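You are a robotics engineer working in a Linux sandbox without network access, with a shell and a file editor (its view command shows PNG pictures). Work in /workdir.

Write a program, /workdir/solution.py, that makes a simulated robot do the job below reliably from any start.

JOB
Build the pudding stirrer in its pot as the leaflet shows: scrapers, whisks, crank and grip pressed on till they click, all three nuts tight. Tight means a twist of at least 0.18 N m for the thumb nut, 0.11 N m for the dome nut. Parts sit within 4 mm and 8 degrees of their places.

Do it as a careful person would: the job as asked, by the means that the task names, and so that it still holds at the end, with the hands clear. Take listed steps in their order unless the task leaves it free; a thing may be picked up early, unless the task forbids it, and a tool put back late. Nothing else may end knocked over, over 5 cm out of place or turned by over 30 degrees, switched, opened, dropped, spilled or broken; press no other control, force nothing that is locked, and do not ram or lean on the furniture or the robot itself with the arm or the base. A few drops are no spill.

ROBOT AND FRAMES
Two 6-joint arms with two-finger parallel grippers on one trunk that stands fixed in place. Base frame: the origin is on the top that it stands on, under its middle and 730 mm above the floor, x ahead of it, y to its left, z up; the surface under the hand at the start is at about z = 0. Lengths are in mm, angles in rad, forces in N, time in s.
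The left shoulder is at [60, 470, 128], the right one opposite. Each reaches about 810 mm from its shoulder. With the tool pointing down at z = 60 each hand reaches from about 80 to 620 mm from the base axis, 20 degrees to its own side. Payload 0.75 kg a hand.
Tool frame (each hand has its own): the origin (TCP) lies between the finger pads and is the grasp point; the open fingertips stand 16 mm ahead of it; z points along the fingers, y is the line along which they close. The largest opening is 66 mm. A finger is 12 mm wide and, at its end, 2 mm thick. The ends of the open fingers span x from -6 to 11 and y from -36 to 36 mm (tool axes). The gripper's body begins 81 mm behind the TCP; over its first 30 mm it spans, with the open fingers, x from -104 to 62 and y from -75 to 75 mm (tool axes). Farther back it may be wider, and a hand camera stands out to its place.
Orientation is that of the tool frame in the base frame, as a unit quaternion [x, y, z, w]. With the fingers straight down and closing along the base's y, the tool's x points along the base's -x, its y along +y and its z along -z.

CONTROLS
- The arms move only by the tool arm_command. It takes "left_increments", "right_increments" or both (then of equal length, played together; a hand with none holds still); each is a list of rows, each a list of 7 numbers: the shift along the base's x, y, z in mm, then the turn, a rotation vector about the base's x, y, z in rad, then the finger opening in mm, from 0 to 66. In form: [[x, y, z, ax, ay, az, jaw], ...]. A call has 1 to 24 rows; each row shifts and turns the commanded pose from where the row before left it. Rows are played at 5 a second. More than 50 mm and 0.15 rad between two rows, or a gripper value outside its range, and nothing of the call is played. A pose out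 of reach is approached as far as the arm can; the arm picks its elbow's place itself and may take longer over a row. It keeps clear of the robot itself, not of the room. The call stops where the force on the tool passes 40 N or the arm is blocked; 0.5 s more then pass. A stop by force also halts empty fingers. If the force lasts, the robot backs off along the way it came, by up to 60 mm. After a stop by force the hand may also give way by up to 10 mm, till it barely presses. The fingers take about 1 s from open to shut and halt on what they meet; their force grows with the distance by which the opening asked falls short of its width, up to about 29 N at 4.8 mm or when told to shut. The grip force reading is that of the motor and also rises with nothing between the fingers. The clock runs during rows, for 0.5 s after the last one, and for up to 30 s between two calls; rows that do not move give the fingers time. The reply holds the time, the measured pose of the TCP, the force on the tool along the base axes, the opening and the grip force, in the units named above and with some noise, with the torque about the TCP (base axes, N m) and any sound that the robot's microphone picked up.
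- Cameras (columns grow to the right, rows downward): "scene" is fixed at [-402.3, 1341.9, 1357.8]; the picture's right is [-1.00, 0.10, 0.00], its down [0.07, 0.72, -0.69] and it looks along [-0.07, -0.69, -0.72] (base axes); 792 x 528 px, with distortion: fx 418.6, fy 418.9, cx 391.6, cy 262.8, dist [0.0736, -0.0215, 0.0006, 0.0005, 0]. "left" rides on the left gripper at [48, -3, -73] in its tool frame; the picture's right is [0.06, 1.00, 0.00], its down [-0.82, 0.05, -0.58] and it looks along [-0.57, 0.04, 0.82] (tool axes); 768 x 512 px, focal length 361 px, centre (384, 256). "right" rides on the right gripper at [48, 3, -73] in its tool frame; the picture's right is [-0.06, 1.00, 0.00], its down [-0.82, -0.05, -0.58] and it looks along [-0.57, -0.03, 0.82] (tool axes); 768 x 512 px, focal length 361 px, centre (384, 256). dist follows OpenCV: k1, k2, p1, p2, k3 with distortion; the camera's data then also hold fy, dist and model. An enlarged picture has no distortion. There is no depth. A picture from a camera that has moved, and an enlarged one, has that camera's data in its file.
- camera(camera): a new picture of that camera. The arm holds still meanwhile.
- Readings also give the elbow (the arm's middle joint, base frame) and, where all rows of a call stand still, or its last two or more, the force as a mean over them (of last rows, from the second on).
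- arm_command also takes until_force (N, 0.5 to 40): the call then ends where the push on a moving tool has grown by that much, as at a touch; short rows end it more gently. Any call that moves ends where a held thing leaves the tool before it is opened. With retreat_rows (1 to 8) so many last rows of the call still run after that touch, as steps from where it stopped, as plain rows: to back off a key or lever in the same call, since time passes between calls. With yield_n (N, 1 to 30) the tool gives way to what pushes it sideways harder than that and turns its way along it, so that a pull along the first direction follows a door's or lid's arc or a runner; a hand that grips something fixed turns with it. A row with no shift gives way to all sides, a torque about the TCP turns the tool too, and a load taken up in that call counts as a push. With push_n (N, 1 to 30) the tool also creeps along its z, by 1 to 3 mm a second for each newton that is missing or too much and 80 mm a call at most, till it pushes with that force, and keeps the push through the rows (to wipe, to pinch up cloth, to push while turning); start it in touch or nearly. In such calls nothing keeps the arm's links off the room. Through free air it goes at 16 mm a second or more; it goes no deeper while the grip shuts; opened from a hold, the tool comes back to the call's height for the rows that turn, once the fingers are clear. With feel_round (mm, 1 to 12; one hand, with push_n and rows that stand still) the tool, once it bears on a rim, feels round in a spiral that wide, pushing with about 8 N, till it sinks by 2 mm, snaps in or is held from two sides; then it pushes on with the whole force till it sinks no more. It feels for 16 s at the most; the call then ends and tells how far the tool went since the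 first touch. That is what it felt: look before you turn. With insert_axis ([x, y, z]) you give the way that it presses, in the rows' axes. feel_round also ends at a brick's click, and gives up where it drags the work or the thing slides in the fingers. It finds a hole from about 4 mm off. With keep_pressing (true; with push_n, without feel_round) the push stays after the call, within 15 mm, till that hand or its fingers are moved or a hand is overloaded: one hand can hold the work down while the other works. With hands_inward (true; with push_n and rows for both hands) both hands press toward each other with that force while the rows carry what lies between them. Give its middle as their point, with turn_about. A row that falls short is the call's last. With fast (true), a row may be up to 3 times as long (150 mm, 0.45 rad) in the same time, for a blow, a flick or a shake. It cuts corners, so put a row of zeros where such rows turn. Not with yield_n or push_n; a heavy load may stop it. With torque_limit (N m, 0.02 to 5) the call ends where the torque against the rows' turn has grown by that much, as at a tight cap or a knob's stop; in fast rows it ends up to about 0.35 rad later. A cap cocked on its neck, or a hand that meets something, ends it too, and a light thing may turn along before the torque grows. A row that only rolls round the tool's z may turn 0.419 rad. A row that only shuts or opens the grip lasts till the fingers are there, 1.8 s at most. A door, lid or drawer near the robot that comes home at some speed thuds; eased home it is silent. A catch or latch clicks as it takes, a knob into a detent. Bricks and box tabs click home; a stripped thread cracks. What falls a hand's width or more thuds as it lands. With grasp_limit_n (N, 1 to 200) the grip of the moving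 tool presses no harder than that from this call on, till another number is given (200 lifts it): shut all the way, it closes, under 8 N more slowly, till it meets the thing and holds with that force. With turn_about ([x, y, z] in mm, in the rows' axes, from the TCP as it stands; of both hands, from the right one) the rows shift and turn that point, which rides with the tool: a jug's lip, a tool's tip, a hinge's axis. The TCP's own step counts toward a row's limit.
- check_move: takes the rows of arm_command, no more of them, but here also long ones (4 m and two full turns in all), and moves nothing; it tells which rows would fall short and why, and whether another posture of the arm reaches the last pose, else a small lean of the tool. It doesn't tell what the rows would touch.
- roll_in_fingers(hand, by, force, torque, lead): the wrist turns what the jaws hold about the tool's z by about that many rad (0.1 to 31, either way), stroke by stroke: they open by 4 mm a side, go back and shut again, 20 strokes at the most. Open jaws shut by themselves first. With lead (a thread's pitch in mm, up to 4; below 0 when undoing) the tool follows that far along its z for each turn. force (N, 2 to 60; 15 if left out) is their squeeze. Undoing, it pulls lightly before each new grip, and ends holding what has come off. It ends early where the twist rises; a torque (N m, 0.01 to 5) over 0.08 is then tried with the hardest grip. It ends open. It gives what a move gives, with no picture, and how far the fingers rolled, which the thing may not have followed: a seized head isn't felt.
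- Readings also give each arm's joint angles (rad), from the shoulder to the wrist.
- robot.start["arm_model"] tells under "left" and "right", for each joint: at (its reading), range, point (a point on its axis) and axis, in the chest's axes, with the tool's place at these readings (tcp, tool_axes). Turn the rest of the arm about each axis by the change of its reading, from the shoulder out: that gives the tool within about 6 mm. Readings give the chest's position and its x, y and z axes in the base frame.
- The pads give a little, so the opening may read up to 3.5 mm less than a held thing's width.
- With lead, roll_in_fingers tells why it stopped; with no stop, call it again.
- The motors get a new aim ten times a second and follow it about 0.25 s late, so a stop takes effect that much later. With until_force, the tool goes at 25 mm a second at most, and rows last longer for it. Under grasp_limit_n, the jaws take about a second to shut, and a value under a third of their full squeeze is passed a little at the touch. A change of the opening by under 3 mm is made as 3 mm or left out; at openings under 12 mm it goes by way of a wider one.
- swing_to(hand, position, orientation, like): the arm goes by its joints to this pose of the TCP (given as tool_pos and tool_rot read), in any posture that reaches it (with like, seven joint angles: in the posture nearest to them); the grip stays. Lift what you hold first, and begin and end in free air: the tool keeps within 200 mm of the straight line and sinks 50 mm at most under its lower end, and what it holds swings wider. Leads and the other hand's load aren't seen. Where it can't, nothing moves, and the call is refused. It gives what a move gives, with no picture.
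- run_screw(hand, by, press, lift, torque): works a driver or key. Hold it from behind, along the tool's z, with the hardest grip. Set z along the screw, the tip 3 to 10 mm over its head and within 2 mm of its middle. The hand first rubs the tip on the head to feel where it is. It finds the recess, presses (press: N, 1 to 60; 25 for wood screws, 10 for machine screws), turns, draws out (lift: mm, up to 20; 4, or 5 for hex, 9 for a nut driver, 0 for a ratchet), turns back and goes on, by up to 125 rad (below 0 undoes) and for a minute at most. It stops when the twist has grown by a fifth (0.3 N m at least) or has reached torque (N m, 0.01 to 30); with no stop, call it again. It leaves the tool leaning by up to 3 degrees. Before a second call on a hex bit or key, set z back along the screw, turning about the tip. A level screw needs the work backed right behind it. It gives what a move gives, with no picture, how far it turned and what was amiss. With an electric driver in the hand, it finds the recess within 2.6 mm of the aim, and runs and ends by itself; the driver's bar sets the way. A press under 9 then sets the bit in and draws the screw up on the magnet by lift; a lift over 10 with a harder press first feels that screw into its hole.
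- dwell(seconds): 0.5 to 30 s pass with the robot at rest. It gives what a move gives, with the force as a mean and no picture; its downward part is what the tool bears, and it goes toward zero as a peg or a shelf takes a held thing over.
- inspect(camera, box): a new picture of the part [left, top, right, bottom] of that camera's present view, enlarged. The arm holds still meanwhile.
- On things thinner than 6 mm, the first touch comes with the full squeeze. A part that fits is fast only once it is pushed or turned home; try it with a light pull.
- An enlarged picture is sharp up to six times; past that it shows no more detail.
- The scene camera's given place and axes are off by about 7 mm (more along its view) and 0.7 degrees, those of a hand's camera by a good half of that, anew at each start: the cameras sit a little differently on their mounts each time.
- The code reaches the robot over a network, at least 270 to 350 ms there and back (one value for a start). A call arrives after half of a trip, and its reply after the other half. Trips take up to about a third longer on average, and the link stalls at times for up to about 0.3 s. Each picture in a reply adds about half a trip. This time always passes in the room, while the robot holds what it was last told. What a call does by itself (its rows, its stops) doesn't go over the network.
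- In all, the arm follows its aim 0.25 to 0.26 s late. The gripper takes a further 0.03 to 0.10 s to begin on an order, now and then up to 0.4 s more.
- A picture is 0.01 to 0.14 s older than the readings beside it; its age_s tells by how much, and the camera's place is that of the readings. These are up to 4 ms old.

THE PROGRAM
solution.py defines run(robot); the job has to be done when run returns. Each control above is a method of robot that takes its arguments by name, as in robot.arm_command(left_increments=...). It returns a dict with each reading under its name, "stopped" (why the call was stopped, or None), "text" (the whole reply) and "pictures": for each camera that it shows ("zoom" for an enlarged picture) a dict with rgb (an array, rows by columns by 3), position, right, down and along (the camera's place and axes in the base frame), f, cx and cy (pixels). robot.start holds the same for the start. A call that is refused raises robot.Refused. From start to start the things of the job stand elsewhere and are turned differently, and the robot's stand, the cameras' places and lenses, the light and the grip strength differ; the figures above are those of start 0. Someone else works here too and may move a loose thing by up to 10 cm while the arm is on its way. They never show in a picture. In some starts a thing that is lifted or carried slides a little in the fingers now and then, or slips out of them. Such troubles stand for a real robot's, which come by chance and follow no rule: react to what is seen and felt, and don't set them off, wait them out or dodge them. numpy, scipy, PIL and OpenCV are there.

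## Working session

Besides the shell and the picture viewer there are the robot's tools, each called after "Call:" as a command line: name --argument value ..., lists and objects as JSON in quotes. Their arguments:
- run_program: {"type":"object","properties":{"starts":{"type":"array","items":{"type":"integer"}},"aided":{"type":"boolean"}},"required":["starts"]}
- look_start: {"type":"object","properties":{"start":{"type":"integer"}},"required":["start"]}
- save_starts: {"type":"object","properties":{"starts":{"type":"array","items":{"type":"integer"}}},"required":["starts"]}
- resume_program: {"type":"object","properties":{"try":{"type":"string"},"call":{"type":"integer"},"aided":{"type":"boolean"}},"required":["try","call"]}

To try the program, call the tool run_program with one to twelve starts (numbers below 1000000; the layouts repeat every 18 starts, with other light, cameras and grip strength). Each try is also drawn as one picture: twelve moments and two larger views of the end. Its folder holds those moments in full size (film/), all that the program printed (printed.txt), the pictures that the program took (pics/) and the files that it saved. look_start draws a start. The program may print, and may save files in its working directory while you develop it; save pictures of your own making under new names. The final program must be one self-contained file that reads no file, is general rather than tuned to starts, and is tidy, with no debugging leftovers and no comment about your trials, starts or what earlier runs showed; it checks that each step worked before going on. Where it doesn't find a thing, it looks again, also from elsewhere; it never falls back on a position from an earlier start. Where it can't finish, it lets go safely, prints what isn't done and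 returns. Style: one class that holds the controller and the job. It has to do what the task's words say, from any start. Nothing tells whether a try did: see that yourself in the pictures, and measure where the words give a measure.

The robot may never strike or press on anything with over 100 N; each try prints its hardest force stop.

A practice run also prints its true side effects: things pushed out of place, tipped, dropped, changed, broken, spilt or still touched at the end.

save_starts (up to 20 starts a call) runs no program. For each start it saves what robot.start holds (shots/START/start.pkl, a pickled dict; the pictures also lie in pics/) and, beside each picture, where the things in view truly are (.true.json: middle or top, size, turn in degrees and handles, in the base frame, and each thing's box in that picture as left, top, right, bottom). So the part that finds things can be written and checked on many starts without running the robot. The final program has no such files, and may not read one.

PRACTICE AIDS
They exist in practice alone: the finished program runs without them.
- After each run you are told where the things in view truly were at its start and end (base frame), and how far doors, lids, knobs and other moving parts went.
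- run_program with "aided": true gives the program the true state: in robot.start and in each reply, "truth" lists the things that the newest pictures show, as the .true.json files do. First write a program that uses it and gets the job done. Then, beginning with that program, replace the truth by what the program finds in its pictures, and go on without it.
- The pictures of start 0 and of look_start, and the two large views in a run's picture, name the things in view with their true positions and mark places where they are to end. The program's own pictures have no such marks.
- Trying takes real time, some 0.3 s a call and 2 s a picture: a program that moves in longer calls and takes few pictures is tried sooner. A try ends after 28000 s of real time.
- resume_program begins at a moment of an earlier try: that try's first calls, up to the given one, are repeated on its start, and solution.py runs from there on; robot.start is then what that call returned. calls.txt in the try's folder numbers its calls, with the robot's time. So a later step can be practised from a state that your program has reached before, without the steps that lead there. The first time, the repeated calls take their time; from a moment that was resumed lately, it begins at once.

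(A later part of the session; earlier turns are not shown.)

```bash
cd /workdir && cat src/50_controller.py src/55_travel.py
```

```text
# ---------------------------------------------------------------- the controller and the job

class Trouble(Exception):
    """A step did not work out."""


class StirrerBuilder:
    """Drives the robot and builds the stirrer."""

    def __init__(self, robot):
        self.robot = robot
        self.arms = {}
        for hand, side in zip(HANDS, (1, -1)):
            shoulder = pose(np.add(robot.start["arm_model"][hand]["point"][1], robot.start["chest position"]))
            self.arms[hand] = SimpleNamespace(side=side, shoulder=shoulder, base=shoulder, offset=np.zeros(6),
                                              lead=np.zeros(6), axis=-Z, jaw=OPEN, held=None, parked=False)
        self.parts, self.supports, self.fixtures, self.clicked = [], [], [], False
        self.take_readings(robot.start)
        for hand, arm in self.arms.items():
            arm.given_mount = inverse(read_tool(arm, arm.joints)) @ self.camera_pose(robot.start["pictures"][hand])
            arm.mount = arm.given_mount

    # ------------------------------------------------------------ readings and pictures

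    def take_readings(self, reply):
        """Keep a reply; the coarse joint angles are sharpened with the finer tool position."""
        self.reply = reply
        self.clicked |= any(line.startswith("heard") and ("snap" in line or "click" in line)
                            for line in reply["text"].splitlines())
        for hand, arm in self.arms.items():
            joints = np.delete(reply[hand + "_joint angles"], 2)
            tool = read_tool(arm, joints)
            told = pose(reply[hand + "_tool_pos"], Rotation.from_quat(reply[hand + "_tool_rot"]).as_matrix())
            weight = np.r_[[1 / 0.1] * 3, [1 / 0.001] * 3]
            gap = np.r_[told[:3, 3] - tool[:3, 3], rotation_between(tool, told)]
            system = np.vstack([jacobian(arm.side, joints) * weight[:, None], np.eye(6) / 0.0006])
            arm.joints = joints + np.linalg.lstsq(system, np.r_[gap * weight, np.zeros(6)], rcond=None)[0]
            arm.width = reply[hand + "_width"]
            arm.force = np.array(reply[hand + "_wrist_force"], float)

    def tool(self, hand):
        return true_tool(self.arms[hand], self.arms[hand].joints)

    @staticmethod
    def camera_pose(picture):
        left, _, right = np.linalg.svd(np.c_[picture["right"], picture["down"], picture["along"]])
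        return pose(picture["position"], left @ right)

    def photograph(self, hand, box=None):
        """A picture of a hand's camera, or an enlarged part of it, with its calibrated pose."""
        if box is None:
            picture = self.robot.camera(camera=hand)["pictures"][hand]
        else:
            picture = self.robot.inspect(camera=hand, box=[int(edge) for edge in box])["pictures"]["zoom"]
        arm = self.arms[hand]
        joints = solve_chain(arm.side, inverse(arm.shoulder) @ self.camera_pose(picture) @ inverse(arm.given_mount))
        joints = arm.joints if joints is None else arm.joints + wrap(joints - arm.joints)
        tool = true_tool(arm, joints)
        return SimpleNamespace(hand=hand, rgb=picture["rgb"], f=picture["f"], joints=joints, tool=tool,
                               centre=np.array([picture["cx"], picture["cy"]]) - 0.5, pose=tool @ arm.mount,
                               fingers=[(fingers(round(each.width)), tool if each is arm else self.tool(name))
                                        for name, each in self.arms.items()])

    # ------------------------------------------------------------ motion

    def reaches(self, hand, *tools):
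        return all(joints_for(self.arms[hand], tool) is not None for tool in tools)

    def straight_path(self, hand, goal, step, start=None):
        """Joint angles along a straight line to a tool pose, one set for each row."""
        arm = self.arms[hand]
        start = arm.joints if start is None else start
        end = joints_for(arm, goal)
        if end is None:
            raise Trouble(f"the {hand} hand cannot reach {np.round(goal[:3, 3])}")
        origin = true_tool(arm, start)[:3, 3]
        count = int(np.ceil(max(norm(goal[:3, 3] - origin) / step, np.abs(end - start).max() / 0.12, 0.01)))
        path = []
        for share in np.arange(1, count + 1) / count:
            swung = start + share * (end - start)
            between = pose(origin + share * (goal[:3, 3] - origin), true_tool(arm, swung)[:3, :3])
            joints = solve_chain(arm.side, inverse(arm.base) @ between)
            path.append(swung if joints is None else swung + wrap(joints - arm.offset - swung))
        return path

    def order(self, hand, rows, **options):
        """Send rows to an arm, keep track of the axis that they command, and notice a knock or a lost part."""
        arm = self.arms[hand]
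        for first in range(0, len(rows), 24):
            batch = [[*np.array(row, float).tolist(), float(arm.jaw)] for row in rows[first:first + 24]]
            self.take_readings(self.robot.arm_command(**{hand + "_increments": batch}, **options))
            stopped, read = self.reply["stopped"] or "", read_tool(arm, arm.joints)[:3, 2]
            last = re.search(r"row (\d+)", stopped)
            for row in batch[:int(last[1]) - 1] if last else batch:
                arm.axis = apply(turn(row[3:6]), arm.axis)
            if "measured one" in stopped or angle_between(arm.axis, read) > 0.08:
                arm.axis = read
            if stopped:
                arm.lead = np.zeros(6)
            if arm.held and arm.width < 3:
                part, arm.held = arm.held, None
                part.place = self.tool(hand) @ arm.hold
                raise Trouble(f"the {part.kind} has slipped out of the fingers")
            if stopped and not options:
                raise Trouble(stopped)
            if stopped:
                return False
        return True

    def play(self, hand, path, rest=0, relax=False, **options):
        """Run a joint path. Each joint's command leads by its friction band, so that it follows at once."""
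        arm = self.arms[hand]
        lead, run, arm.parked = arm.lead, np.zeros(6), False
        last, command, rows = arm.joints, read_tool(arm, arm.joints + lead), []
        aims = []
        for joints in path:
            run = np.where(run * (joints - last) >= 0, run, 0) + joints - last
            lead = np.where(np.abs(run) > 0.0012, np.sign(run) * FRICTION_BAND, lead)
            aims.append(joints + lead)
            last = joints
        if relax:
            lead = lead * PITCH_JOINTS
            aims.append(last + lead)
        for aim in (read_tool(arm, joints) for joints in aims):
            row = np.r_[aim[:3, 3] - command[:3, 3], rotation_between(command, aim)]
            pieces = int(max(norm(row[:3]) / 49.5, norm(row[3:]) / 0.148)) + 1
            rows += [row / pieces] * pieces
            command = aim
        if self.order(hand, rows + [np.zeros(6)] * rest, **options):
            slack = np.clip(lead + last - arm.joints, -FRICTION_BAND, FRICTION_BAND)
            arm.lead = np.where(np.abs(run) > 0.006, lead, slack)

    def move(self, hand, *goals, step=45.0, rest=0, **options):
        """Move along straight lines through tool poses."""
        path = []
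        for goal in goals:
            path += self.straight_path(hand, goal, step, path[-1] if path else None)
        self.play(hand, path, rest, **options)

    def settle(self, hand, goal, point=(0, 0, 0), across=0.35, height=1.0, tries=6):
        """Bring a point on the tool to its place; tells how far sideways it is left off.

        Every try comes down along the same short stroke, so friction does the same each time.
        """
        arm = self.arms[hand]
        end = joints_for(arm, goal)
        if end is None:
            raise Trouble(f"the {hand} hand cannot reach {np.round(goal[:3, 3])}")
        for attempt in range(tries):
            self.play(hand, [end - share * STROKE for share in (1, 1, 0.6, 0.25, 0)], relax=True)
            tool = self.tool(hand)
            gap, twist = apply(goal, point) - apply(tool, point), rotation_between(tool, goal)
            if norm(gap[:2]) < across and abs(gap[2]) < height and norm(twist) < 0.015:
                break
            arm.lead = arm.lead + max(1 - 1 / (attempt + 1), 0.0) * (end - arm.joints)
        return norm(gap[:2])

    def set_jaw(self, hand, opening):
        self.arms[hand].jaw = min(opening, OPEN)
        self.order(hand, [np.zeros(6)])

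    # ------------------------------------------------------------ calibration

    def looking_at(self, hand, target, eye, roll=0.0, row=170):
        """The tool pose that puts the camera at eye and shows target in a row of the picture."""
        mount = self.arms[hand].mount
        sight = unit(mount[:3, :3] @ (0, (row - 256) / 361, 1))
        along = unit(np.subtract(target, eye))
        yaw = heading(along)
        lean = np.arccos(-along[2]) - np.arctan2(-sight[0], sight[2])
        rotation = (turn(roll * along) @ tool_pose((0, 0, 0), yaw, lean))[:3, :3]
        return pose(eye - rotation @ mount[:3, 3], rotation)

    def find_leaflet(self):
        """The leaflet's plane, from two pictures taken side by side."""
        for hand, aim in (("left", 0.0), ("right", 0.0), ("left", 250.0), ("right", -250.0)):
            side, views = self.arms[hand].side, []
            for y in (170 * side, 90 * side):
                self.move(hand, self.looking_at(hand, (620, aim, 130), np.array([270, y, 310]), row=130), rest=1)
                views.append(self.photograph(hand))
            plane = locate_print(*views)
            if plane is not None and 0.2 < -plane[2, 2] < 0.9:
                return hand, plane
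            self.park(hand)
        raise Trouble("the leaflet is not to be seen")

    def calibration_poses(self, hand, plane, seed):
        """Reachable poses high over the table that see the leaflet with very different joint angles."""
        arm, random, found = self.arms[hand], np.random.default_rng(seed), []
        while len(found) < 150:
            eye = random.uniform((150, -60, 230), (430, 380, 420)) * (1, arm.side, 1)
            tool = self.looking_at(hand, plane[:3, 3], eye, random.uniform(-1.5, 1.5), random.uniform(90, 400))
            joints = joints_for(arm, tool)
            if (joints is not None and tool[2, 3] > 210 and tool[0, 3] < 450 and -tool[2, 2] > 0.35
                    and unit(plane[:3, 3] - eye) @ plane[:3, 2] > 0.65 and 0.5 < joints[4] < 2.0):
                found.append((joints, tool))
        chosen = [0]
        spread = np.array([joints for joints, _ in found])
        spread /= spread.std(0)
        while len(chosen) < 12:
            chosen.append(np.argmax(norm(spread[:, None] - spread[chosen]).min(1)))
        return [tool for _, tool in sorted((found[k] for k in chosen), key=lambda item: item[0][5])]

    def calibrate(self):
        """Measure the errors of the joints' readings and of the cameras' mounts."""
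        self.park("right")
        for attempt in range(3):
            first, plane = self.find_leaflet()
            views = []
            for hand in (first, OTHER[first]):
                for tool in self.calibration_poses(hand, plane, attempt):
                    self.move(hand, tool, rest=2)
                    views.append(self.photograph(hand))
                self.park(hand)
            features = [print_features(view, plane) for view in views]
            pairs = {(i, j): match_print(features[i], features[j])
                     for i, j in combinations(range(len(views)), 2) if j - i in (1, 2, 4, 7, 11, 16)}
            pairs = {key: pair for key, pair in pairs.items() if len(pair[0])}
            if len(pairs) >= 40:
                errors, misfit = fit_arms(self.arms, views, pairs, plane)
                self.note(f"calibrated on {len(pairs)} pairs of pictures to {misfit:.2f} px")
                if misfit < 1.0:
                    for hand, arm in self.arms.items():
                        vars(arm).update(vars(adjusted(arm, errors[hand])))
                    return plane
        raise Trouble("the arms could not be calibrated on the leaflet")

    # ------------------------------------------------------------ keeping clear

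    def obstacles(self, *but):
        """All that stands on the table and the boards, apart from some parts and from what the hands hold."""
        left_out = [*but, *(arm.held for arm in self.arms.values())]
        return self.fixtures + [(BULKS[part.kind], part.place) for part in self.parts
                                if not any(part is other for other in left_out)]

    def arm_bulk(self, hand, joints=None):
        """A hand's fingers, housing and forearm as placed bodies."""
        arm = self.arms[hand]
        tool, lines = chain(arm.side, (arm.joints if joints is None else joints) + arm.offset)
        elbow, along = lines[2, 0], unit(lines[4, 0] - lines[2, 0])
        forearm = pose(elbow, np.c_[np.cross(lines[2, 1], along), lines[2, 1], along])
        return [(fingers(round(arm.width)), arm.base @ tool), (HOUSING, arm.base @ tool), (ARM_LINK, arm.base @ forearm)]

    def room(self, hand, tool, others, opening=None, enough=30.0):
        """How far a gripper at this pose keeps from other bodies."""
        opening = self.arms[hand].width if opening is None else opening
        return clearance(fingers(round(opening)), tool, others, clearance(HOUSING, tool, others, enough + 5) - 5)

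    def is_free(self, hand, joints, others, margin):
        arm = self.arms[hand]
        bulk = self.arm_bulk(hand, joints)
        if arm.held:
            bulk.append((BULKS[arm.held.kind], bulk[0][1] @ arm.hold))
        return all(clearance(body, place, others, margin) >= margin for body, place in bulk)

    def travel(self, hand, goal, rest=0, alone=True):
        """Swing to a pose in free air, with the shoulder lifted on the way as far as obstacles ask."""
        arm = self.arms[hand]
        start, end = arm.joints, joints_for(arm, goal)
        if end is None:
            raise Trouble(f"the {hand} hand cannot reach {np.round(goal[:3, 3])}")
        others = self.supports + self.obstacles() + self.arm_bulk(OTHER[hand])
        for margin, lift in product((22.0,) if alone and not self.arms[OTHER[hand]].parked else (22.0, 12.0, 5.0),
                                    (0.0, 0.12, 0.25, 0.4, 0.6)):
            stops = [start, start - lift * np.eye(6)[1], end - lift * np.eye(6)[1], end] if lift else [start, end]
            path = np.vstack([np.linspace(a, b, int(np.abs((b - a) / JOINT_STEP).max()) + 2)[1:]
                              for a, b in zip(stops, stops[1:])])
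            away = np.minimum(np.abs((path - start) / JOINT_STEP).max(1), np.abs((path - end) / JOINT_STEP).max(1))
            if all(self.is_free(hand, joints, others, min(margin, 8 * far)) for joints, far in zip(path, away) if far):
                return self.play(hand, list(path), rest)
        if alone and not self.arms[OTHER[hand]].parked:
            self.park(OTHER[hand])
            return self.travel(hand, goal, rest)
        raise Trouble(f"the {hand} hand finds no free way to {np.round(goal[:3, 3])}")

    def park(self, hand):
        arm = self.arms[hand]
        if not arm.parked:
            self.travel(hand, tool_pose((270, 400 * arm.side, 270), -0.3 * arm.side), alone=False)
            arm.parked = True

    # ------------------------------------------------------------ looking

    def close_up(self, hand, body, place, margin=8.0):
        """An enlarged picture of a placed body from where the hand is; None if it is out of view."""
        camera = SimpleNamespace(pose=self.tool(hand) @ self.arms[hand].mount, f=FOCAL, centre=PICTURE / 2)
        corners = apply(place, body.corners)
        pixels = project(camera, corners)
        margin *= FOCAL / norm(corners - camera.pose[:3, 3]).min()
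        low, high = np.maximum(pixels.min(0) - margin, 0), np.minimum(pixels.max(0) + margin, PICTURE)
        if (high - low).min() < 10:
            return None
        size = PICTURE * np.clip(np.ceil(((high - low) / PICTURE).max() * 128), 22, 128) / 128
        corner = np.clip(np.round((low + high - size) / 2), 0, PICTURE - size)
        return self.photograph(hand, None if size[0] > 700 else (*corner, *(corner + size)))

    def viewpoints(self, hand, target, distance, count, slopes=(42, 58, 78), used=()):
        """Free poses that see a point from well spread directions, in the order to visit them."""
        arm, found = self.arms[hand], []
        for yaw, slope in product(np.arange(20) * np.pi / 10, np.radians(slopes)):
            sight = np.cos(slope) * level(yaw) - np.sin(slope) * Z
            for far in (distance, 1.3 * distance):
                tool = self.looking_at(hand, target, target - far * sight, row=115)
                joints = joints_for(arm, tool)
                if joints is not None and tool[0, 3] > 90 and tool[2, 3] > 95 and abs(joints[5]) < 2.2:
                    found.append(SimpleNamespace(tool=tool, joints=joints, sight=sight, eye=target - far * sight))
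                    break
        others, chosen, sights = self.obstacles() + self.arm_bulk(OTHER[hand]), [], list(used)
        screens = [(body, place) for body, place in others if depth_inside(body, apply(inverse(place), [target])) < -12]
        while found and len(chosen) < count:
            last = chosen[-1].joints if chosen else arm.joints
            best = max(found, key=lambda each: min([norm(each.sight - sight) for sight in sights] + [0.95])
                       - 0.004 * np.abs((each.joints - last) / JOINT_STEP).max())
            found = [each for each in found if each is not best]
            if self.is_free(hand, best.joints, others, 28.0) and not any(
                    hidden_by(body, apply(inverse(place), [target]), apply(inverse(place), best.eye))[0]
                    for body, place in screens):
                chosen.append(best)
                sights.append(best.sight)
        return [each.tool for each in chosen]

    def look_at(self, hand, body, place, count=3, margin=10.0, target=None, **options):
        """Enlarged pictures of a placed body from several sides."""
        target = apply(place, body.middle) if target is None else target
        views = []
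        if norm(self.tool(OTHER[hand])[:2, 3] - target[:2]) < 330:
            self.park(OTHER[hand])
        for tool in self.viewpoints(hand, target, max(215.0, 2.5 * body.radius), count, **options):
            self.travel(hand, tool, rest=2)
            views.append(self.close_up(hand, body, place, margin))
        return [view for view in views if view]

    def nearest_hand(self, point):
        return min(HANDS, key=lambda hand: norm(point - self.arms[hand].base[:3, 3]))


    def neighbours(self, part):
        """The other parts that may hide some of a part."""
        body = BODIES[part.kind]
        return [(BODIES[other.kind], other.place) for other in self.parts if other is not part and
                norm((other.place - part.place)[:2, 3]) < 40 + 1.3 * (BODIES[other.kind].radius + body.radius)]
```

```bash
cd /workdir && cat src/65_handling.py src/70_assembly.py src/90_job.py; cat dev/devlog.py
```

```text
    # ------------------------------------------------------------ taking and passing parts

    def effort(self, hand, *tools):
        """The worst strain over some tool poses; infinite if one is out of reach."""
        postures = [joints_for(self.arms[hand], tool) for tool in tools]
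        return np.inf if any(joints is None for joints in postures) else max(map(strain, postures))

    def best_seat(self, hand, part, hold, job):
        """The cost of fitting a part with this hold, and the seat, relative to its base, that costs least."""
        sizes, others, best = KINDS[part.kind], self.obstacles(part), (np.inf, None)
        if hand not in job.hands or angle_between(hold[:3, 2], -Z) > job.lean:
            return best
        tools = [(job.base.place @ seat @ inverse(hold), seat) for seat in turned(part.kind, job.seats)]
        found = [(self.effort(hand, tool, shift(z=sizes.clear) @ tool), tool, seat) for tool, seat in tools]
        for cost, tool, seat in sorted(found, key=lambda item: item[0]):
            if cost >= best[0]:
                break
            room = self.room(hand, tool, others, sizes.width + 8, enough=10)
            if room > -1 and cost + 0.15 * (10 - room) < best[0]:
                best = cost + 0.15 * (10 - room), seat
        return best

    def choose_grasp(self, part, job):
        """The hand, tool pose and opening to take a part with; best is a hold that also serves to fit it."""
        kind, found = part.kind, []
        for way, pitch in product(("top", "side", "bottom"), (0, 0.2, -0.2, 0.45, -0.45)):
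            for grasp in holds(kind, way, pitch):
                tool = part.place @ grasp
                lean = angle_between(tool[:3, 2], -Z)
                for hand in HANDS if lean < 0.75 else ():
                    cost = self.effort(hand, tool, shift(z=30) @ tool @ shift(z=-15)) + lean + 4 * abs(pitch)
                    if cost < np.inf:
                        found.append((cost, hand, tool, way))
        others, best = self.obstacles(part), (np.inf, None, None, None)
        for cost, hand, tool, way in sorted(found, key=lambda item: item[0])[:120]:
            if cost >= best[0]:
                break
            span = span_between(kind, inverse(tool) @ part.place)
            sunk = 2.0 - min(self.room(hand, tool, self.supports, opening, enough=2) for opening in (span, span + 20))
            tool = tool @ shift(z=-np.clip(sunk, 0, 4))
            rooms = {opening: min(self.room(hand, tool @ shift(z=-back), others, opening, enough=8) for back in (0, 20, 45))
                     for opening in (span + 20, span + 10)}
            opening = max(rooms, key=lambda each: rooms[each] + 0.1 * each)
            cost += 0.3 * (8 - rooms[opening]) + 3 * max(-rooms[opening], 0) + max(sunk - 1, 0) + 3 * max(sunk - 4, 0)
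            if cost < best[0]:
                cost += min(self.best_seat(hand, part, inverse(tool) @ part.place, job)[0], 5)
            if cost < best[0]:
                best = cost, hand, tool, opening
        if best[1] is None:
            raise Trouble(f"no hand can take the {kind} where it lies")
        self.note(f"grasp cost {best[0]:.1f}")
        return best[1:]

    def measure_held(self, hand, helper_views=(), play=(2.5, 1.5, 1.0, 0.05, 0.12, 0.06), reach=2.5):
        """Measure how a part sits in the fingers; tells how well the pictures agree with that."""
        arm = self.arms[hand]
        part, body = arm.held, BODIES[arm.held.kind]
        part.place = self.tool(hand) @ arm.hold
        views = [view for view in (self.close_up(hand, body, part.place), *helper_views) if view]
        tool = views[0].tool
        part.place, score = fit_shape(body, tool @ arm.hold, views, self.neighbours(part), reach, play, tool)
        change = inverse(tool) @ part.place
        self.note(f"held {part.kind} {[v.index for v in views]} score {score:.2f} moved {apply(change, body.middle) - apply(arm.hold, body.middle)} "
                  f"turned {np.degrees(rotation_between(arm.hold, change))} w {arm.width}")
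        arm.hold = change
        return score

    def close_on(self, hand, part):
        """Shut the fingers on a part, which centres it between them."""
        arm = self.arms[hand]
        hold = inverse(self.tool(hand)) @ part.place
        self.set_jaw(hand, 0.0)
        centre = (0, KNOB * (part.kind == "lid"), apply(inverse(hold), PAD)[2])
        arm.held, arm.hold = part, shift(y=-apply(hold, centre)[1]) @ hold

    def let_go(self, hand, extra=10.0, back=45.0):
        """Open the fingers a little and draw them off the part."""
        arm = self.arms[hand]
        tool = self.tool(hand)
        arm.held.place = tool @ arm.hold
        self.set_jaw(hand, min(arm.width + extra, OPEN))
        arm.held = None
        self.move(hand, tool @ shift(z=-back), step=10)

    def pick(self, part, job):
        hand, tool, opening = self.choose_grasp(part, job)
        arm = self.arms[hand]
        arm.jaw = opening
        self.travel(hand, tool @ shift(z=-45))
        self.move(hand, tool @ shift(z=-12), step=15)
        self.settle(hand, tool, PAD, across=1.2, height=1.2)
        self.close_on(hand, part)
        self.move(hand, shift(z=30) @ tool @ shift(z=-15), step=10, rest=1)
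        self.measure_held(hand)
        return hand

    def plan_hand_over(self, giver):
        """The giver's pose, and the other hand's hold and opening, for taking a part from its top."""
        taker, arm = OTHER[giver], self.arms[giver]
        kind, others, found = arm.held.kind, self.obstacles(), []
        opening = min(KINDS[kind].width + 18, OPEN)
        giving = [(fingers(round(arm.width)), inverse(arm.hold)), (HOUSING, inverse(arm.hold))]
        grasps = [(0.4 * (9 - self.room(taker, grasp, giving, opening, enough=9)), grasp) for grasp in holds(kind, "top")]
        grasps = [(extra, grasp) for extra, grasp in grasps if extra < min(min(extra for extra, _ in grasps) + 1, 3.6)]
        for x, yaw, lean, roll in product((280, 350), (0, 0.5, -0.5, 1, -1), (0.3, 0.6, 0.9, 1.2, 1.5), range(12)):
            tool = tool_pose((x, 0, 290), yaw - arm.side * np.pi / 2, lean) @ turn(roll * np.pi / 6 * Z)
            top = (tool @ arm.hold)[:3, 2]
            cost = self.effort(giver, tool, tool @ shift(z=-60)) if top[2] > -0.1 and top[1] * arm.side < 0 else np.inf
            for extra, grasp in grasps if cost < 3 else ():
                goal = tool @ arm.hold @ grasp
                found.append((cost + extra - 0.3 * top[2] + self.effort(taker, goal, goal @ shift(z=-60)), tool, grasp))
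        for cost, tool, grasp in sorted(found, key=lambda item: item[0])[:100]:
            ready = joints_for(self.arms[taker], tool @ arm.hold @ grasp @ shift(z=-55))
            if cost < np.inf and self.is_free(giver, joints_for(arm, tool), others, 30) and self.is_free(
                    taker, ready, others + self.arm_bulk(giver, joints_for(arm, tool)), 14):
                self.note("handover cost", cost, min(g[0] for g in grasps))
                return tool, grasp, opening
        raise Trouble(f"the {kind} cannot be passed on")

    def hand_over(self, giver):
        """Pass a part to the other hand, which takes it from its top."""
        taker, arm = OTHER[giver], self.arms[giver]
        part, body = arm.held, BODIES[arm.held.kind]
        tool, grasp, opening = self.plan_hand_over(giver)
        self.travel(giver, tool, rest=3)
        self.arms[taker].jaw = opening
        self.travel(taker, self.tool(giver) @ arm.hold @ grasp @ shift(z=-55), rest=2, alone=False)
        self.measure_held(giver, [self.close_up(taker, body, self.tool(giver) @ arm.hold)])
        goal = part.place @ grasp
        self.move(taker, goal @ shift(z=-15), step=15)
        self.settle(taker, goal, PAD, across=1.0, height=1.0)
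        self.close_on(taker, part)
        self.let_go(giver, 24, 60)
        self.measure_held(taker, [self.close_up(giver, body, self.tool(taker) @ self.arms[taker].hold)])
        return taker

    def gap(self, hand, seat):
        """How far the held part is over its seat, by the hand's readings."""
        return (inverse(seat) @ self.tool(hand) @ self.arms[hand].hold)[2, 3]

    def lower(self, hand, seat, beyond=2.0):
        """Lower the held part toward a seat until it bears; tells how far over the seat it is then."""
        gap = self.gap(hand, seat)
        for _ in range(4):
            self.move(hand, shift(z=-beyond) @ seat @ inverse(self.arms[hand].hold), step=4, until_force=8)
            before, gap = gap, self.gap(hand, seat)
            self.note(f"lower gap {gap:.1f} {self.reply['stopped']}")
            if not self.reply["stopped"] or gap > before - 1.5:
                break
        return gap

    def set_down(self, hand, job):
        """Stand a part on a free spot of the table, where the hand that is to fit it can take it from above."""
        arm = self.arms[hand]
        part, others, found = arm.held, self.obstacles(), []
        fitter = min(job.hands, key=lambda each: norm((job.base.place @ job.seats[0] - self.arms[each].base)[:3, 3]))
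        for x, y in product(range(120, 421, 25), range(-250, 251, 25)):
            reach = self.effort(fitter, *[tool_pose((x, y, z), -self.arms[fitter].side * 1.2) for z in (20, 110)])
            for spot in [shift(x, y) @ turn(k * np.pi / 4 * Z) for k in range(8)] if reach < 3 else ():
                tool = spot @ inverse(arm.hold)
                found.append((reach + self.effort(hand, tool, shift(z=45) @ tool), spot, tool))
        for cost, spot, tool in sorted(found, key=lambda item: item[0]):
            if (cost < np.inf and clearance(BULKS[part.kind], spot, others + self.supports[1:], 50) >= 40
                    and self.room(hand, tool, others, OPEN) >= 20):
                self.travel(hand, shift(z=45) @ tool)
                self.move(hand, shift(z=10) @ tool, step=12)
                self.lower(hand, spot, 6.0)
                return self.let_go(hand, 16)
        raise Trouble(f"there is no free spot for the {part.kind}")

    def fetch(self, part, job):
        """Get a part into a hand that can fit it, by way of the other hand or the table if need be."""
        for _ in range(4):
            self.locate(part)
            hand = self.pick(part, job)
            if angle_between(self.arms[hand].hold[:3, 2], -Z) > 0.75:
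                hand = self.hand_over(hand)
            if self.best_seat(hand, part, self.arms[hand].hold, job)[1] is not None:
                return hand
            self.set_down(hand, job)
        raise Trouble(f"the {part.kind} could not be got into a hold that serves")

    # ------------------------------------------------------------ fitting parts

    def follow(self, base):
        """Move what is fitted to a part along with it."""
        for part in self.parts:
            if part.base is base:
                part.place = base.place @ part.seat
                self.follow(part)

    def way_down(self, hand):
        """Straight down, in the axes in which the robot takes its orders."""
        arm = self.arms[hand]
        motion = np.linalg.solve(jacobian(arm.side, arm.joints + arm.offset), np.r_[-Z @ arm.base[:3, :3], 0, 0, 0])
        return unit(jacobian(arm.side, arm.joints)[:3] @ motion).tolist()

    def feel_home(self, hand, seat, force, width=3.0):
        """Feel round for the hole, then push; tells how far over its seat the part is then."""
        self.play(hand, [], 6, push_n=force, feel_round=width, insert_axis=self.way_down(hand))
        self.arms[hand].lead = np.zeros(6)
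        self.note("feel", (inverse(seat) @ self.tool(hand) @ self.arms[hand].hold)[:3, 3], [l for l in self.reply["text"].splitlines() if l.startswith(("the", "heard", "stopped"))])
        return self.gap(hand, seat)

    def hover(self, hand, seat):
        """Carry the held part to just over where it meets its seat, and measure it there."""
        arm = self.arms[hand]
        sizes = KINDS[arm.held.kind]
        self.travel(hand, shift(z=sizes.clear) @ seat @ inverse(arm.hold), rest=1)
        self.measure_held(hand, play=(2, 2, 2, 0.1, 0.1, 0.1))
        above = seat @ shift(z=sizes.entry + 4) @ inverse(arm.hold)
        if sizes.clear > sizes.entry + 20:
            self.move(hand, shift(z=12) @ above, step=8)
        self.note("hover gap", self.settle(hand, above, arm.hold[:3, 3], across=0.6, tries=8))

    # ------------------------------------------------------------ nuts

    def twist(self, hand):
        """The torque that the wrist turns a right-hand nut on with, its own friction included."""
        arm = self.arms[hand]
        return -read_tool(arm, arm.joints)[:3, 2] @ self.reply[hand + "_ft_torque"]

    def roll(self, hand, angle, step=0.14, sink=0.0, **options):
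        """Turn the wrist alone, clockwise from above, while the hand sinks; tells how far it turned."""
        arm = self.arms[hand]
        start, count = arm.joints, int(abs(angle) / step) + 1
        motion = np.linalg.solve(jacobian(arm.side, start + arm.offset), np.r_[-sink * Z, 0, 0, 0])
        motion[5] -= arm.side * angle
        self.play(hand, [start + motion * (k + 1) / count for k in range(count)], **options)
        return arm.side * (start - arm.joints)[5]

    def regrip(self, hand, nut, wound, aside=0.0):
        """Let go of a nut, turn the wrist back, see where the nut is and take it again."""
        arm, body = self.arms[hand], BODIES[nut.kind]
        nut.place = self.tool(hand) @ arm.hold
        self.set_jaw(hand, KINDS[nut.kind].width + 12)
        arm.held = None
        self.roll(hand, arm.side * arm.joints[5] - wound, rest=1)
        view = self.close_up(hand, body, nut.place)
        upright = pose(nut.place[:3, 3])
        nut.place, score = fit_shape(body, upright, [view], self.neighbours(nut), 2.5, (2, 2, 1, 0.005, 0.005, 0.001))
        self.note(f"regrip {view.index} {score:.2f}", nut.place[:3, 3], nut.place[:3, 3] - upright[:3, 3])
        tool = self.tool(hand)
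        tool = turn(np.cross(tool[:3, 2], -Z)) @ pose(rotation=tool[:3, :3])
        goal = pose(nut.place[:3, 3] + KINDS[nut.kind].top * Z) @ tool @ shift(-aside, 0, -PAD[2])
        for _ in range(3):
            gap = (goal - self.tool(hand))[:3, 3]
            if norm(gap[:2]) < 1.0 and abs(gap[2]) < 0.8:
                break
            self.move(hand, goal, step=1.0)
        self.note("   off", (inverse(goal) @ self.tool(hand))[:3, 3])
        self.close_on(hand, nut)
    def note(self, text):
        print(f"{self.reply['clock']:6.0f} s  {text}")

import pickle, time, sys, traceback
np.set_printoptions(precision=2,suppress=True,linewidth=180)
class Log:
    def __init__(s,robot):
        s._r=robot; s.start=robot.start; s.Refused=robot.Refused; s._f=open('log.pkl','wb'); s.tag=''; s.n=0; s.npic=0; s.T={}; s._put('start',{},robot.start)
    def _put(s,n,kw,r):
        q={k:v for k,v in r.items() if k!='pictures'}
        q['pictures']={c:{a:b for a,b in p.items() if a!='rgb'} for c,p in r.get('pictures',{}).items()}
        if r.get('truth'): s.truth=r['truth']
        if n!='start': s.npic+=len(q['pictures'])
        pickle.dump((n,kw,q,s.tag),s._f); s._f.flush()
    def __getattr__(s,n):
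        def call(**kw):
            r=getattr(s._r,n)(**kw); s.n+=1; s._put(n,kw,r); return r
        return call
class Dev(StirrerBuilder):
    def __init__(s,robot):
        s._v=open('views.pkl','wb'); s._out=open('out.txt','w')
        log=Log(robot)
        if globals().get('BLOB'): log.start=dict(log.start,pictures={h:dict(position=[0,0,0],right=[1,0,0],down=[0,1,0],along=[0,0,1]) for h in HANDS})
        super().__init__(log)
    def photograph(s,hand,box=None):
        v=super().photograph(hand,box); v.index=s.robot.npic-1; v.call=s.robot.n; v.tag=s.robot.tag
        pickle.dump({**{k:x for k,x in vars(v).items() if k not in('rgb','fingers')},'grips':[(round(a.width),f[1]) for a,f in zip(s.arms.values(),v.fingers)],'truth':getattr(s.robot,'truth',None)},s._v); s._v.flush()
        return v
    def note(s,*text):
        print(f"[{s.robot.n} p{s.robot.npic} {s.reply['clock']:.0f}s]",*text,file=s._out,flush=True)
    def locate(s,part,hand=None,**kw):
        dlocate(s,part,hand,**kw); s.follow(part)
    def true(s,name):
        return [t for t in s.robot.truth if t['name']==name]
    def dump_cal(s):
        pickle.dump({h:vars(a) for h,a in s.arms.items()},open('cal.pkl','wb'))
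        for h,a in s.arms.items():
            s.note(h,'off',np.degrees(a.offset),'mount',a.mount[:3,3],np.degrees(rotation_between(a.given_mount,a.mount)),'base',a.base[:3,3],np.degrees(rotation_between(np.eye(4),a.base)))
NAMES={'stirring pot':'pot','stirrer paddle':'paddle','half lid':'lid','wooden bridge':'bridge','shaft bush':'bush','pot scraper':'scraper','whisk cage':'whisk','thumb nut':'thumb nut','stirrer crank':'crank','dome nut':'dome nut','wooden grip':'grip'}
def true_guesses(t):
    k=NAMES[t['name']]; b=BODIES[k]
    return [pose(t['centre'])@turn(np.radians(t['yaw'])*Z)@turn(np.radians(t['tilt']*sg)*X)@pose(-b.middle) for sg in ((1,-1) if 3<t['tilt']<177 else (1,))]
def true_world(b,plane):
    T=b.robot.start['truth']
    for t in T:
        if t['name'] in NAMES: b.parts.append(SimpleNamespace(base=None,kind=NAMES[t['name']],place=true_guesses(t)[0],guesses=true_guesses(t)))
    y0=[t for t in T if t['name']=='stirrer paddle'][0]['centre'][1]-275
    b.fixtures=[(shape(block(2000,3000,-50,0),spacing=100),pose()),(shape(block(260,310,0,10),spacing=3),shift(363,y0+295)),(shape(block(280,310,0,10),spacing=3),shift(363,y0-305)),
      (shape(block(440,330,0,30),spacing=5),plane)]+[(shape(lathe((100,0),(100,25)),lathe((65,0),(65,150)),spacing=5),shift(*a.base[:2,3])) for a in b.arms.values()]
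def part_of(b,kind,k=0): return [p for p in b.parts if p.kind==kind][k]
def dlocate(b,part,hand=None,count=3,reach=5,**kw):
    body=BODIES[part.kind]; hand=hand or b.nearest_hand(part.place[:3,3])
    V=b.look_at(hand,body,part.place,count,**kw)
    G=getattr(part,'guesses',None) or [part.place]; part.guesses=None
    others=[(BODIES[p.kind],p.place) for p in b.parts if p is not part and norm(p.place[:2,3]-part.place[:2,3])<130]
    R=[fit_shape(body,g,V,others,reach=reach) for g in G]
    part.place,sc=max(R,key=lambda r:r[1])
    b.note('locate',part.kind,[v.index for v in V],apply(part.place,body.middle),part.place[:3,2],'yaw %.1f'%np.degrees(heading(part.place[:3,0])),'score',np.array([r[1] for r in R]))
    return V
def say(b,hand,*t):
    r=b.reply; b.note(*t,'tcp',b.tool(hand)[:3,3],'F',b.arms[hand].force,'w',r[hand+'_width'],'gf',r[hand+'_gripper_force'],'stop',r['stopped'],[l for l in r['text'].split('\n') if not l.startswith(('left_','right_','clock','chest','truth')) and 'joints allow' not in l][:4])
import base64,zlib
def checkpoint(b,name):
    st={'arms':{h:{k:v for k,v in vars(a).items()} for h,a in b.arms.items()},'parts':b.parts,'extra':{k:v for k,v in vars(b).items() if k not in('arms','parts','robot','_v','_out','reply','fixtures','supports')}}
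    pickle.dump(st,open(f'ck_{name}.pkl','wb')); b.note('CHECKPOINT',name,'call',b.robot.n+getattr(b,'n0',0))
def restore(b,blob):
    for a in b.arms.values(): a.parked=False
    st=pickle.loads(zlib.decompress(base64.b64decode(blob)))
    for h,a in st['arms'].items(): vars(b.arms[h]).update(a)
    b.parts=st['parts']; vars(b).update(st['extra'])
def true_fixtures(b):
    y0,plane=b.y0,b.plane
    b.supports=[(shape(block(2000,3000,-50,0),spacing=100),pose()),(shape(block(260,310,0,10),spacing=3),shift(363,y0+295)),(shape(block(280,310,0,10),spacing=3),shift(363,y0-305))]
    b.fixtures=[(shape(block(440,330,0,30),spacing=5),plane)]+[(shape(lathe((100,0),(100,25)),lathe((65,0),(65,150)),spacing=5),shift(*a.base[:2,3])) for a in b.arms.values()]+[(shape(lathe((52,0),(52,110)),lathe((25,0),(25,330),at=(-35,0)),spacing=5),shift(20,5))]
    for p in b.parts: p.base=getattr(p,'base',None)
def relevel(b):
    p=part_of(b,'pot').place; T=pose(p[:3,3]*(1,1,0))@turn(np.cross(p[:3,2],Z))@pose(-p[:3,3])
    for a in b.arms.values(): a.base=T@a.base
    for q in b.parts:
        if q.guesses is None: q.place=T@q.place
def drag_pot(b,to):
    pot=part_of(b,'pot'); h=b.nearest_hand(pot.place[:3,3]); c=pot.place[:3,3].copy()
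    g=min((tool_pose(c+(-83,0,67),y)@pose(-PAD) for y in(np.pi/2,-np.pi/2)),key=lambda t:b.effort(h,t))
    b.arms[h].jaw=30; b.travel(h,shift(z=50)@g); b.settle(h,g,across=1); b.set_jaw(h,0)
    hold=inverse(b.tool(h))@pot.place; g=shift(*(np.array(to)-c[:2]))@g
    b.move(h,g,step=6); b.move(h,g,step=6)
    pot.place=b.tool(h)@hold
    b.set_jaw(h,30); b.move(h,shift(z=60)@b.tool(h)); b.arms[h].jaw=66; dlocate(b,pot,h); b.park(h)
def turns(seat,n): return [seat@turn(k*2*np.pi/n*Z) for k in range(n)]
def start(robot):
    b=Dev(robot)
    if BLOB: restore(b,BLOB); b.n0=N0; true_fixtures(b); return b,True
    b.plane=b.calibrate(); b.dump_cal(); true_world(b,b.plane)
    b.y0=part_of(b,'paddle').place[1,3]-275; true_fixtures(b); return b,False

def rel(b,h,seat): return (inverse(seat)@b.tool(h)@b.arms[h].hold)[:3,3]
def tr(b,h,*names):
    b.photograph(h); b.note('   truth',[(t['centre'],t['yaw'],t['tilt']) for n in names for t in b.true(n)])
def Job(base,seats,hands=HANDS,lean=.55): return SimpleNamespace(base=base,seats=seats,hands=hands,lean=lean)
```

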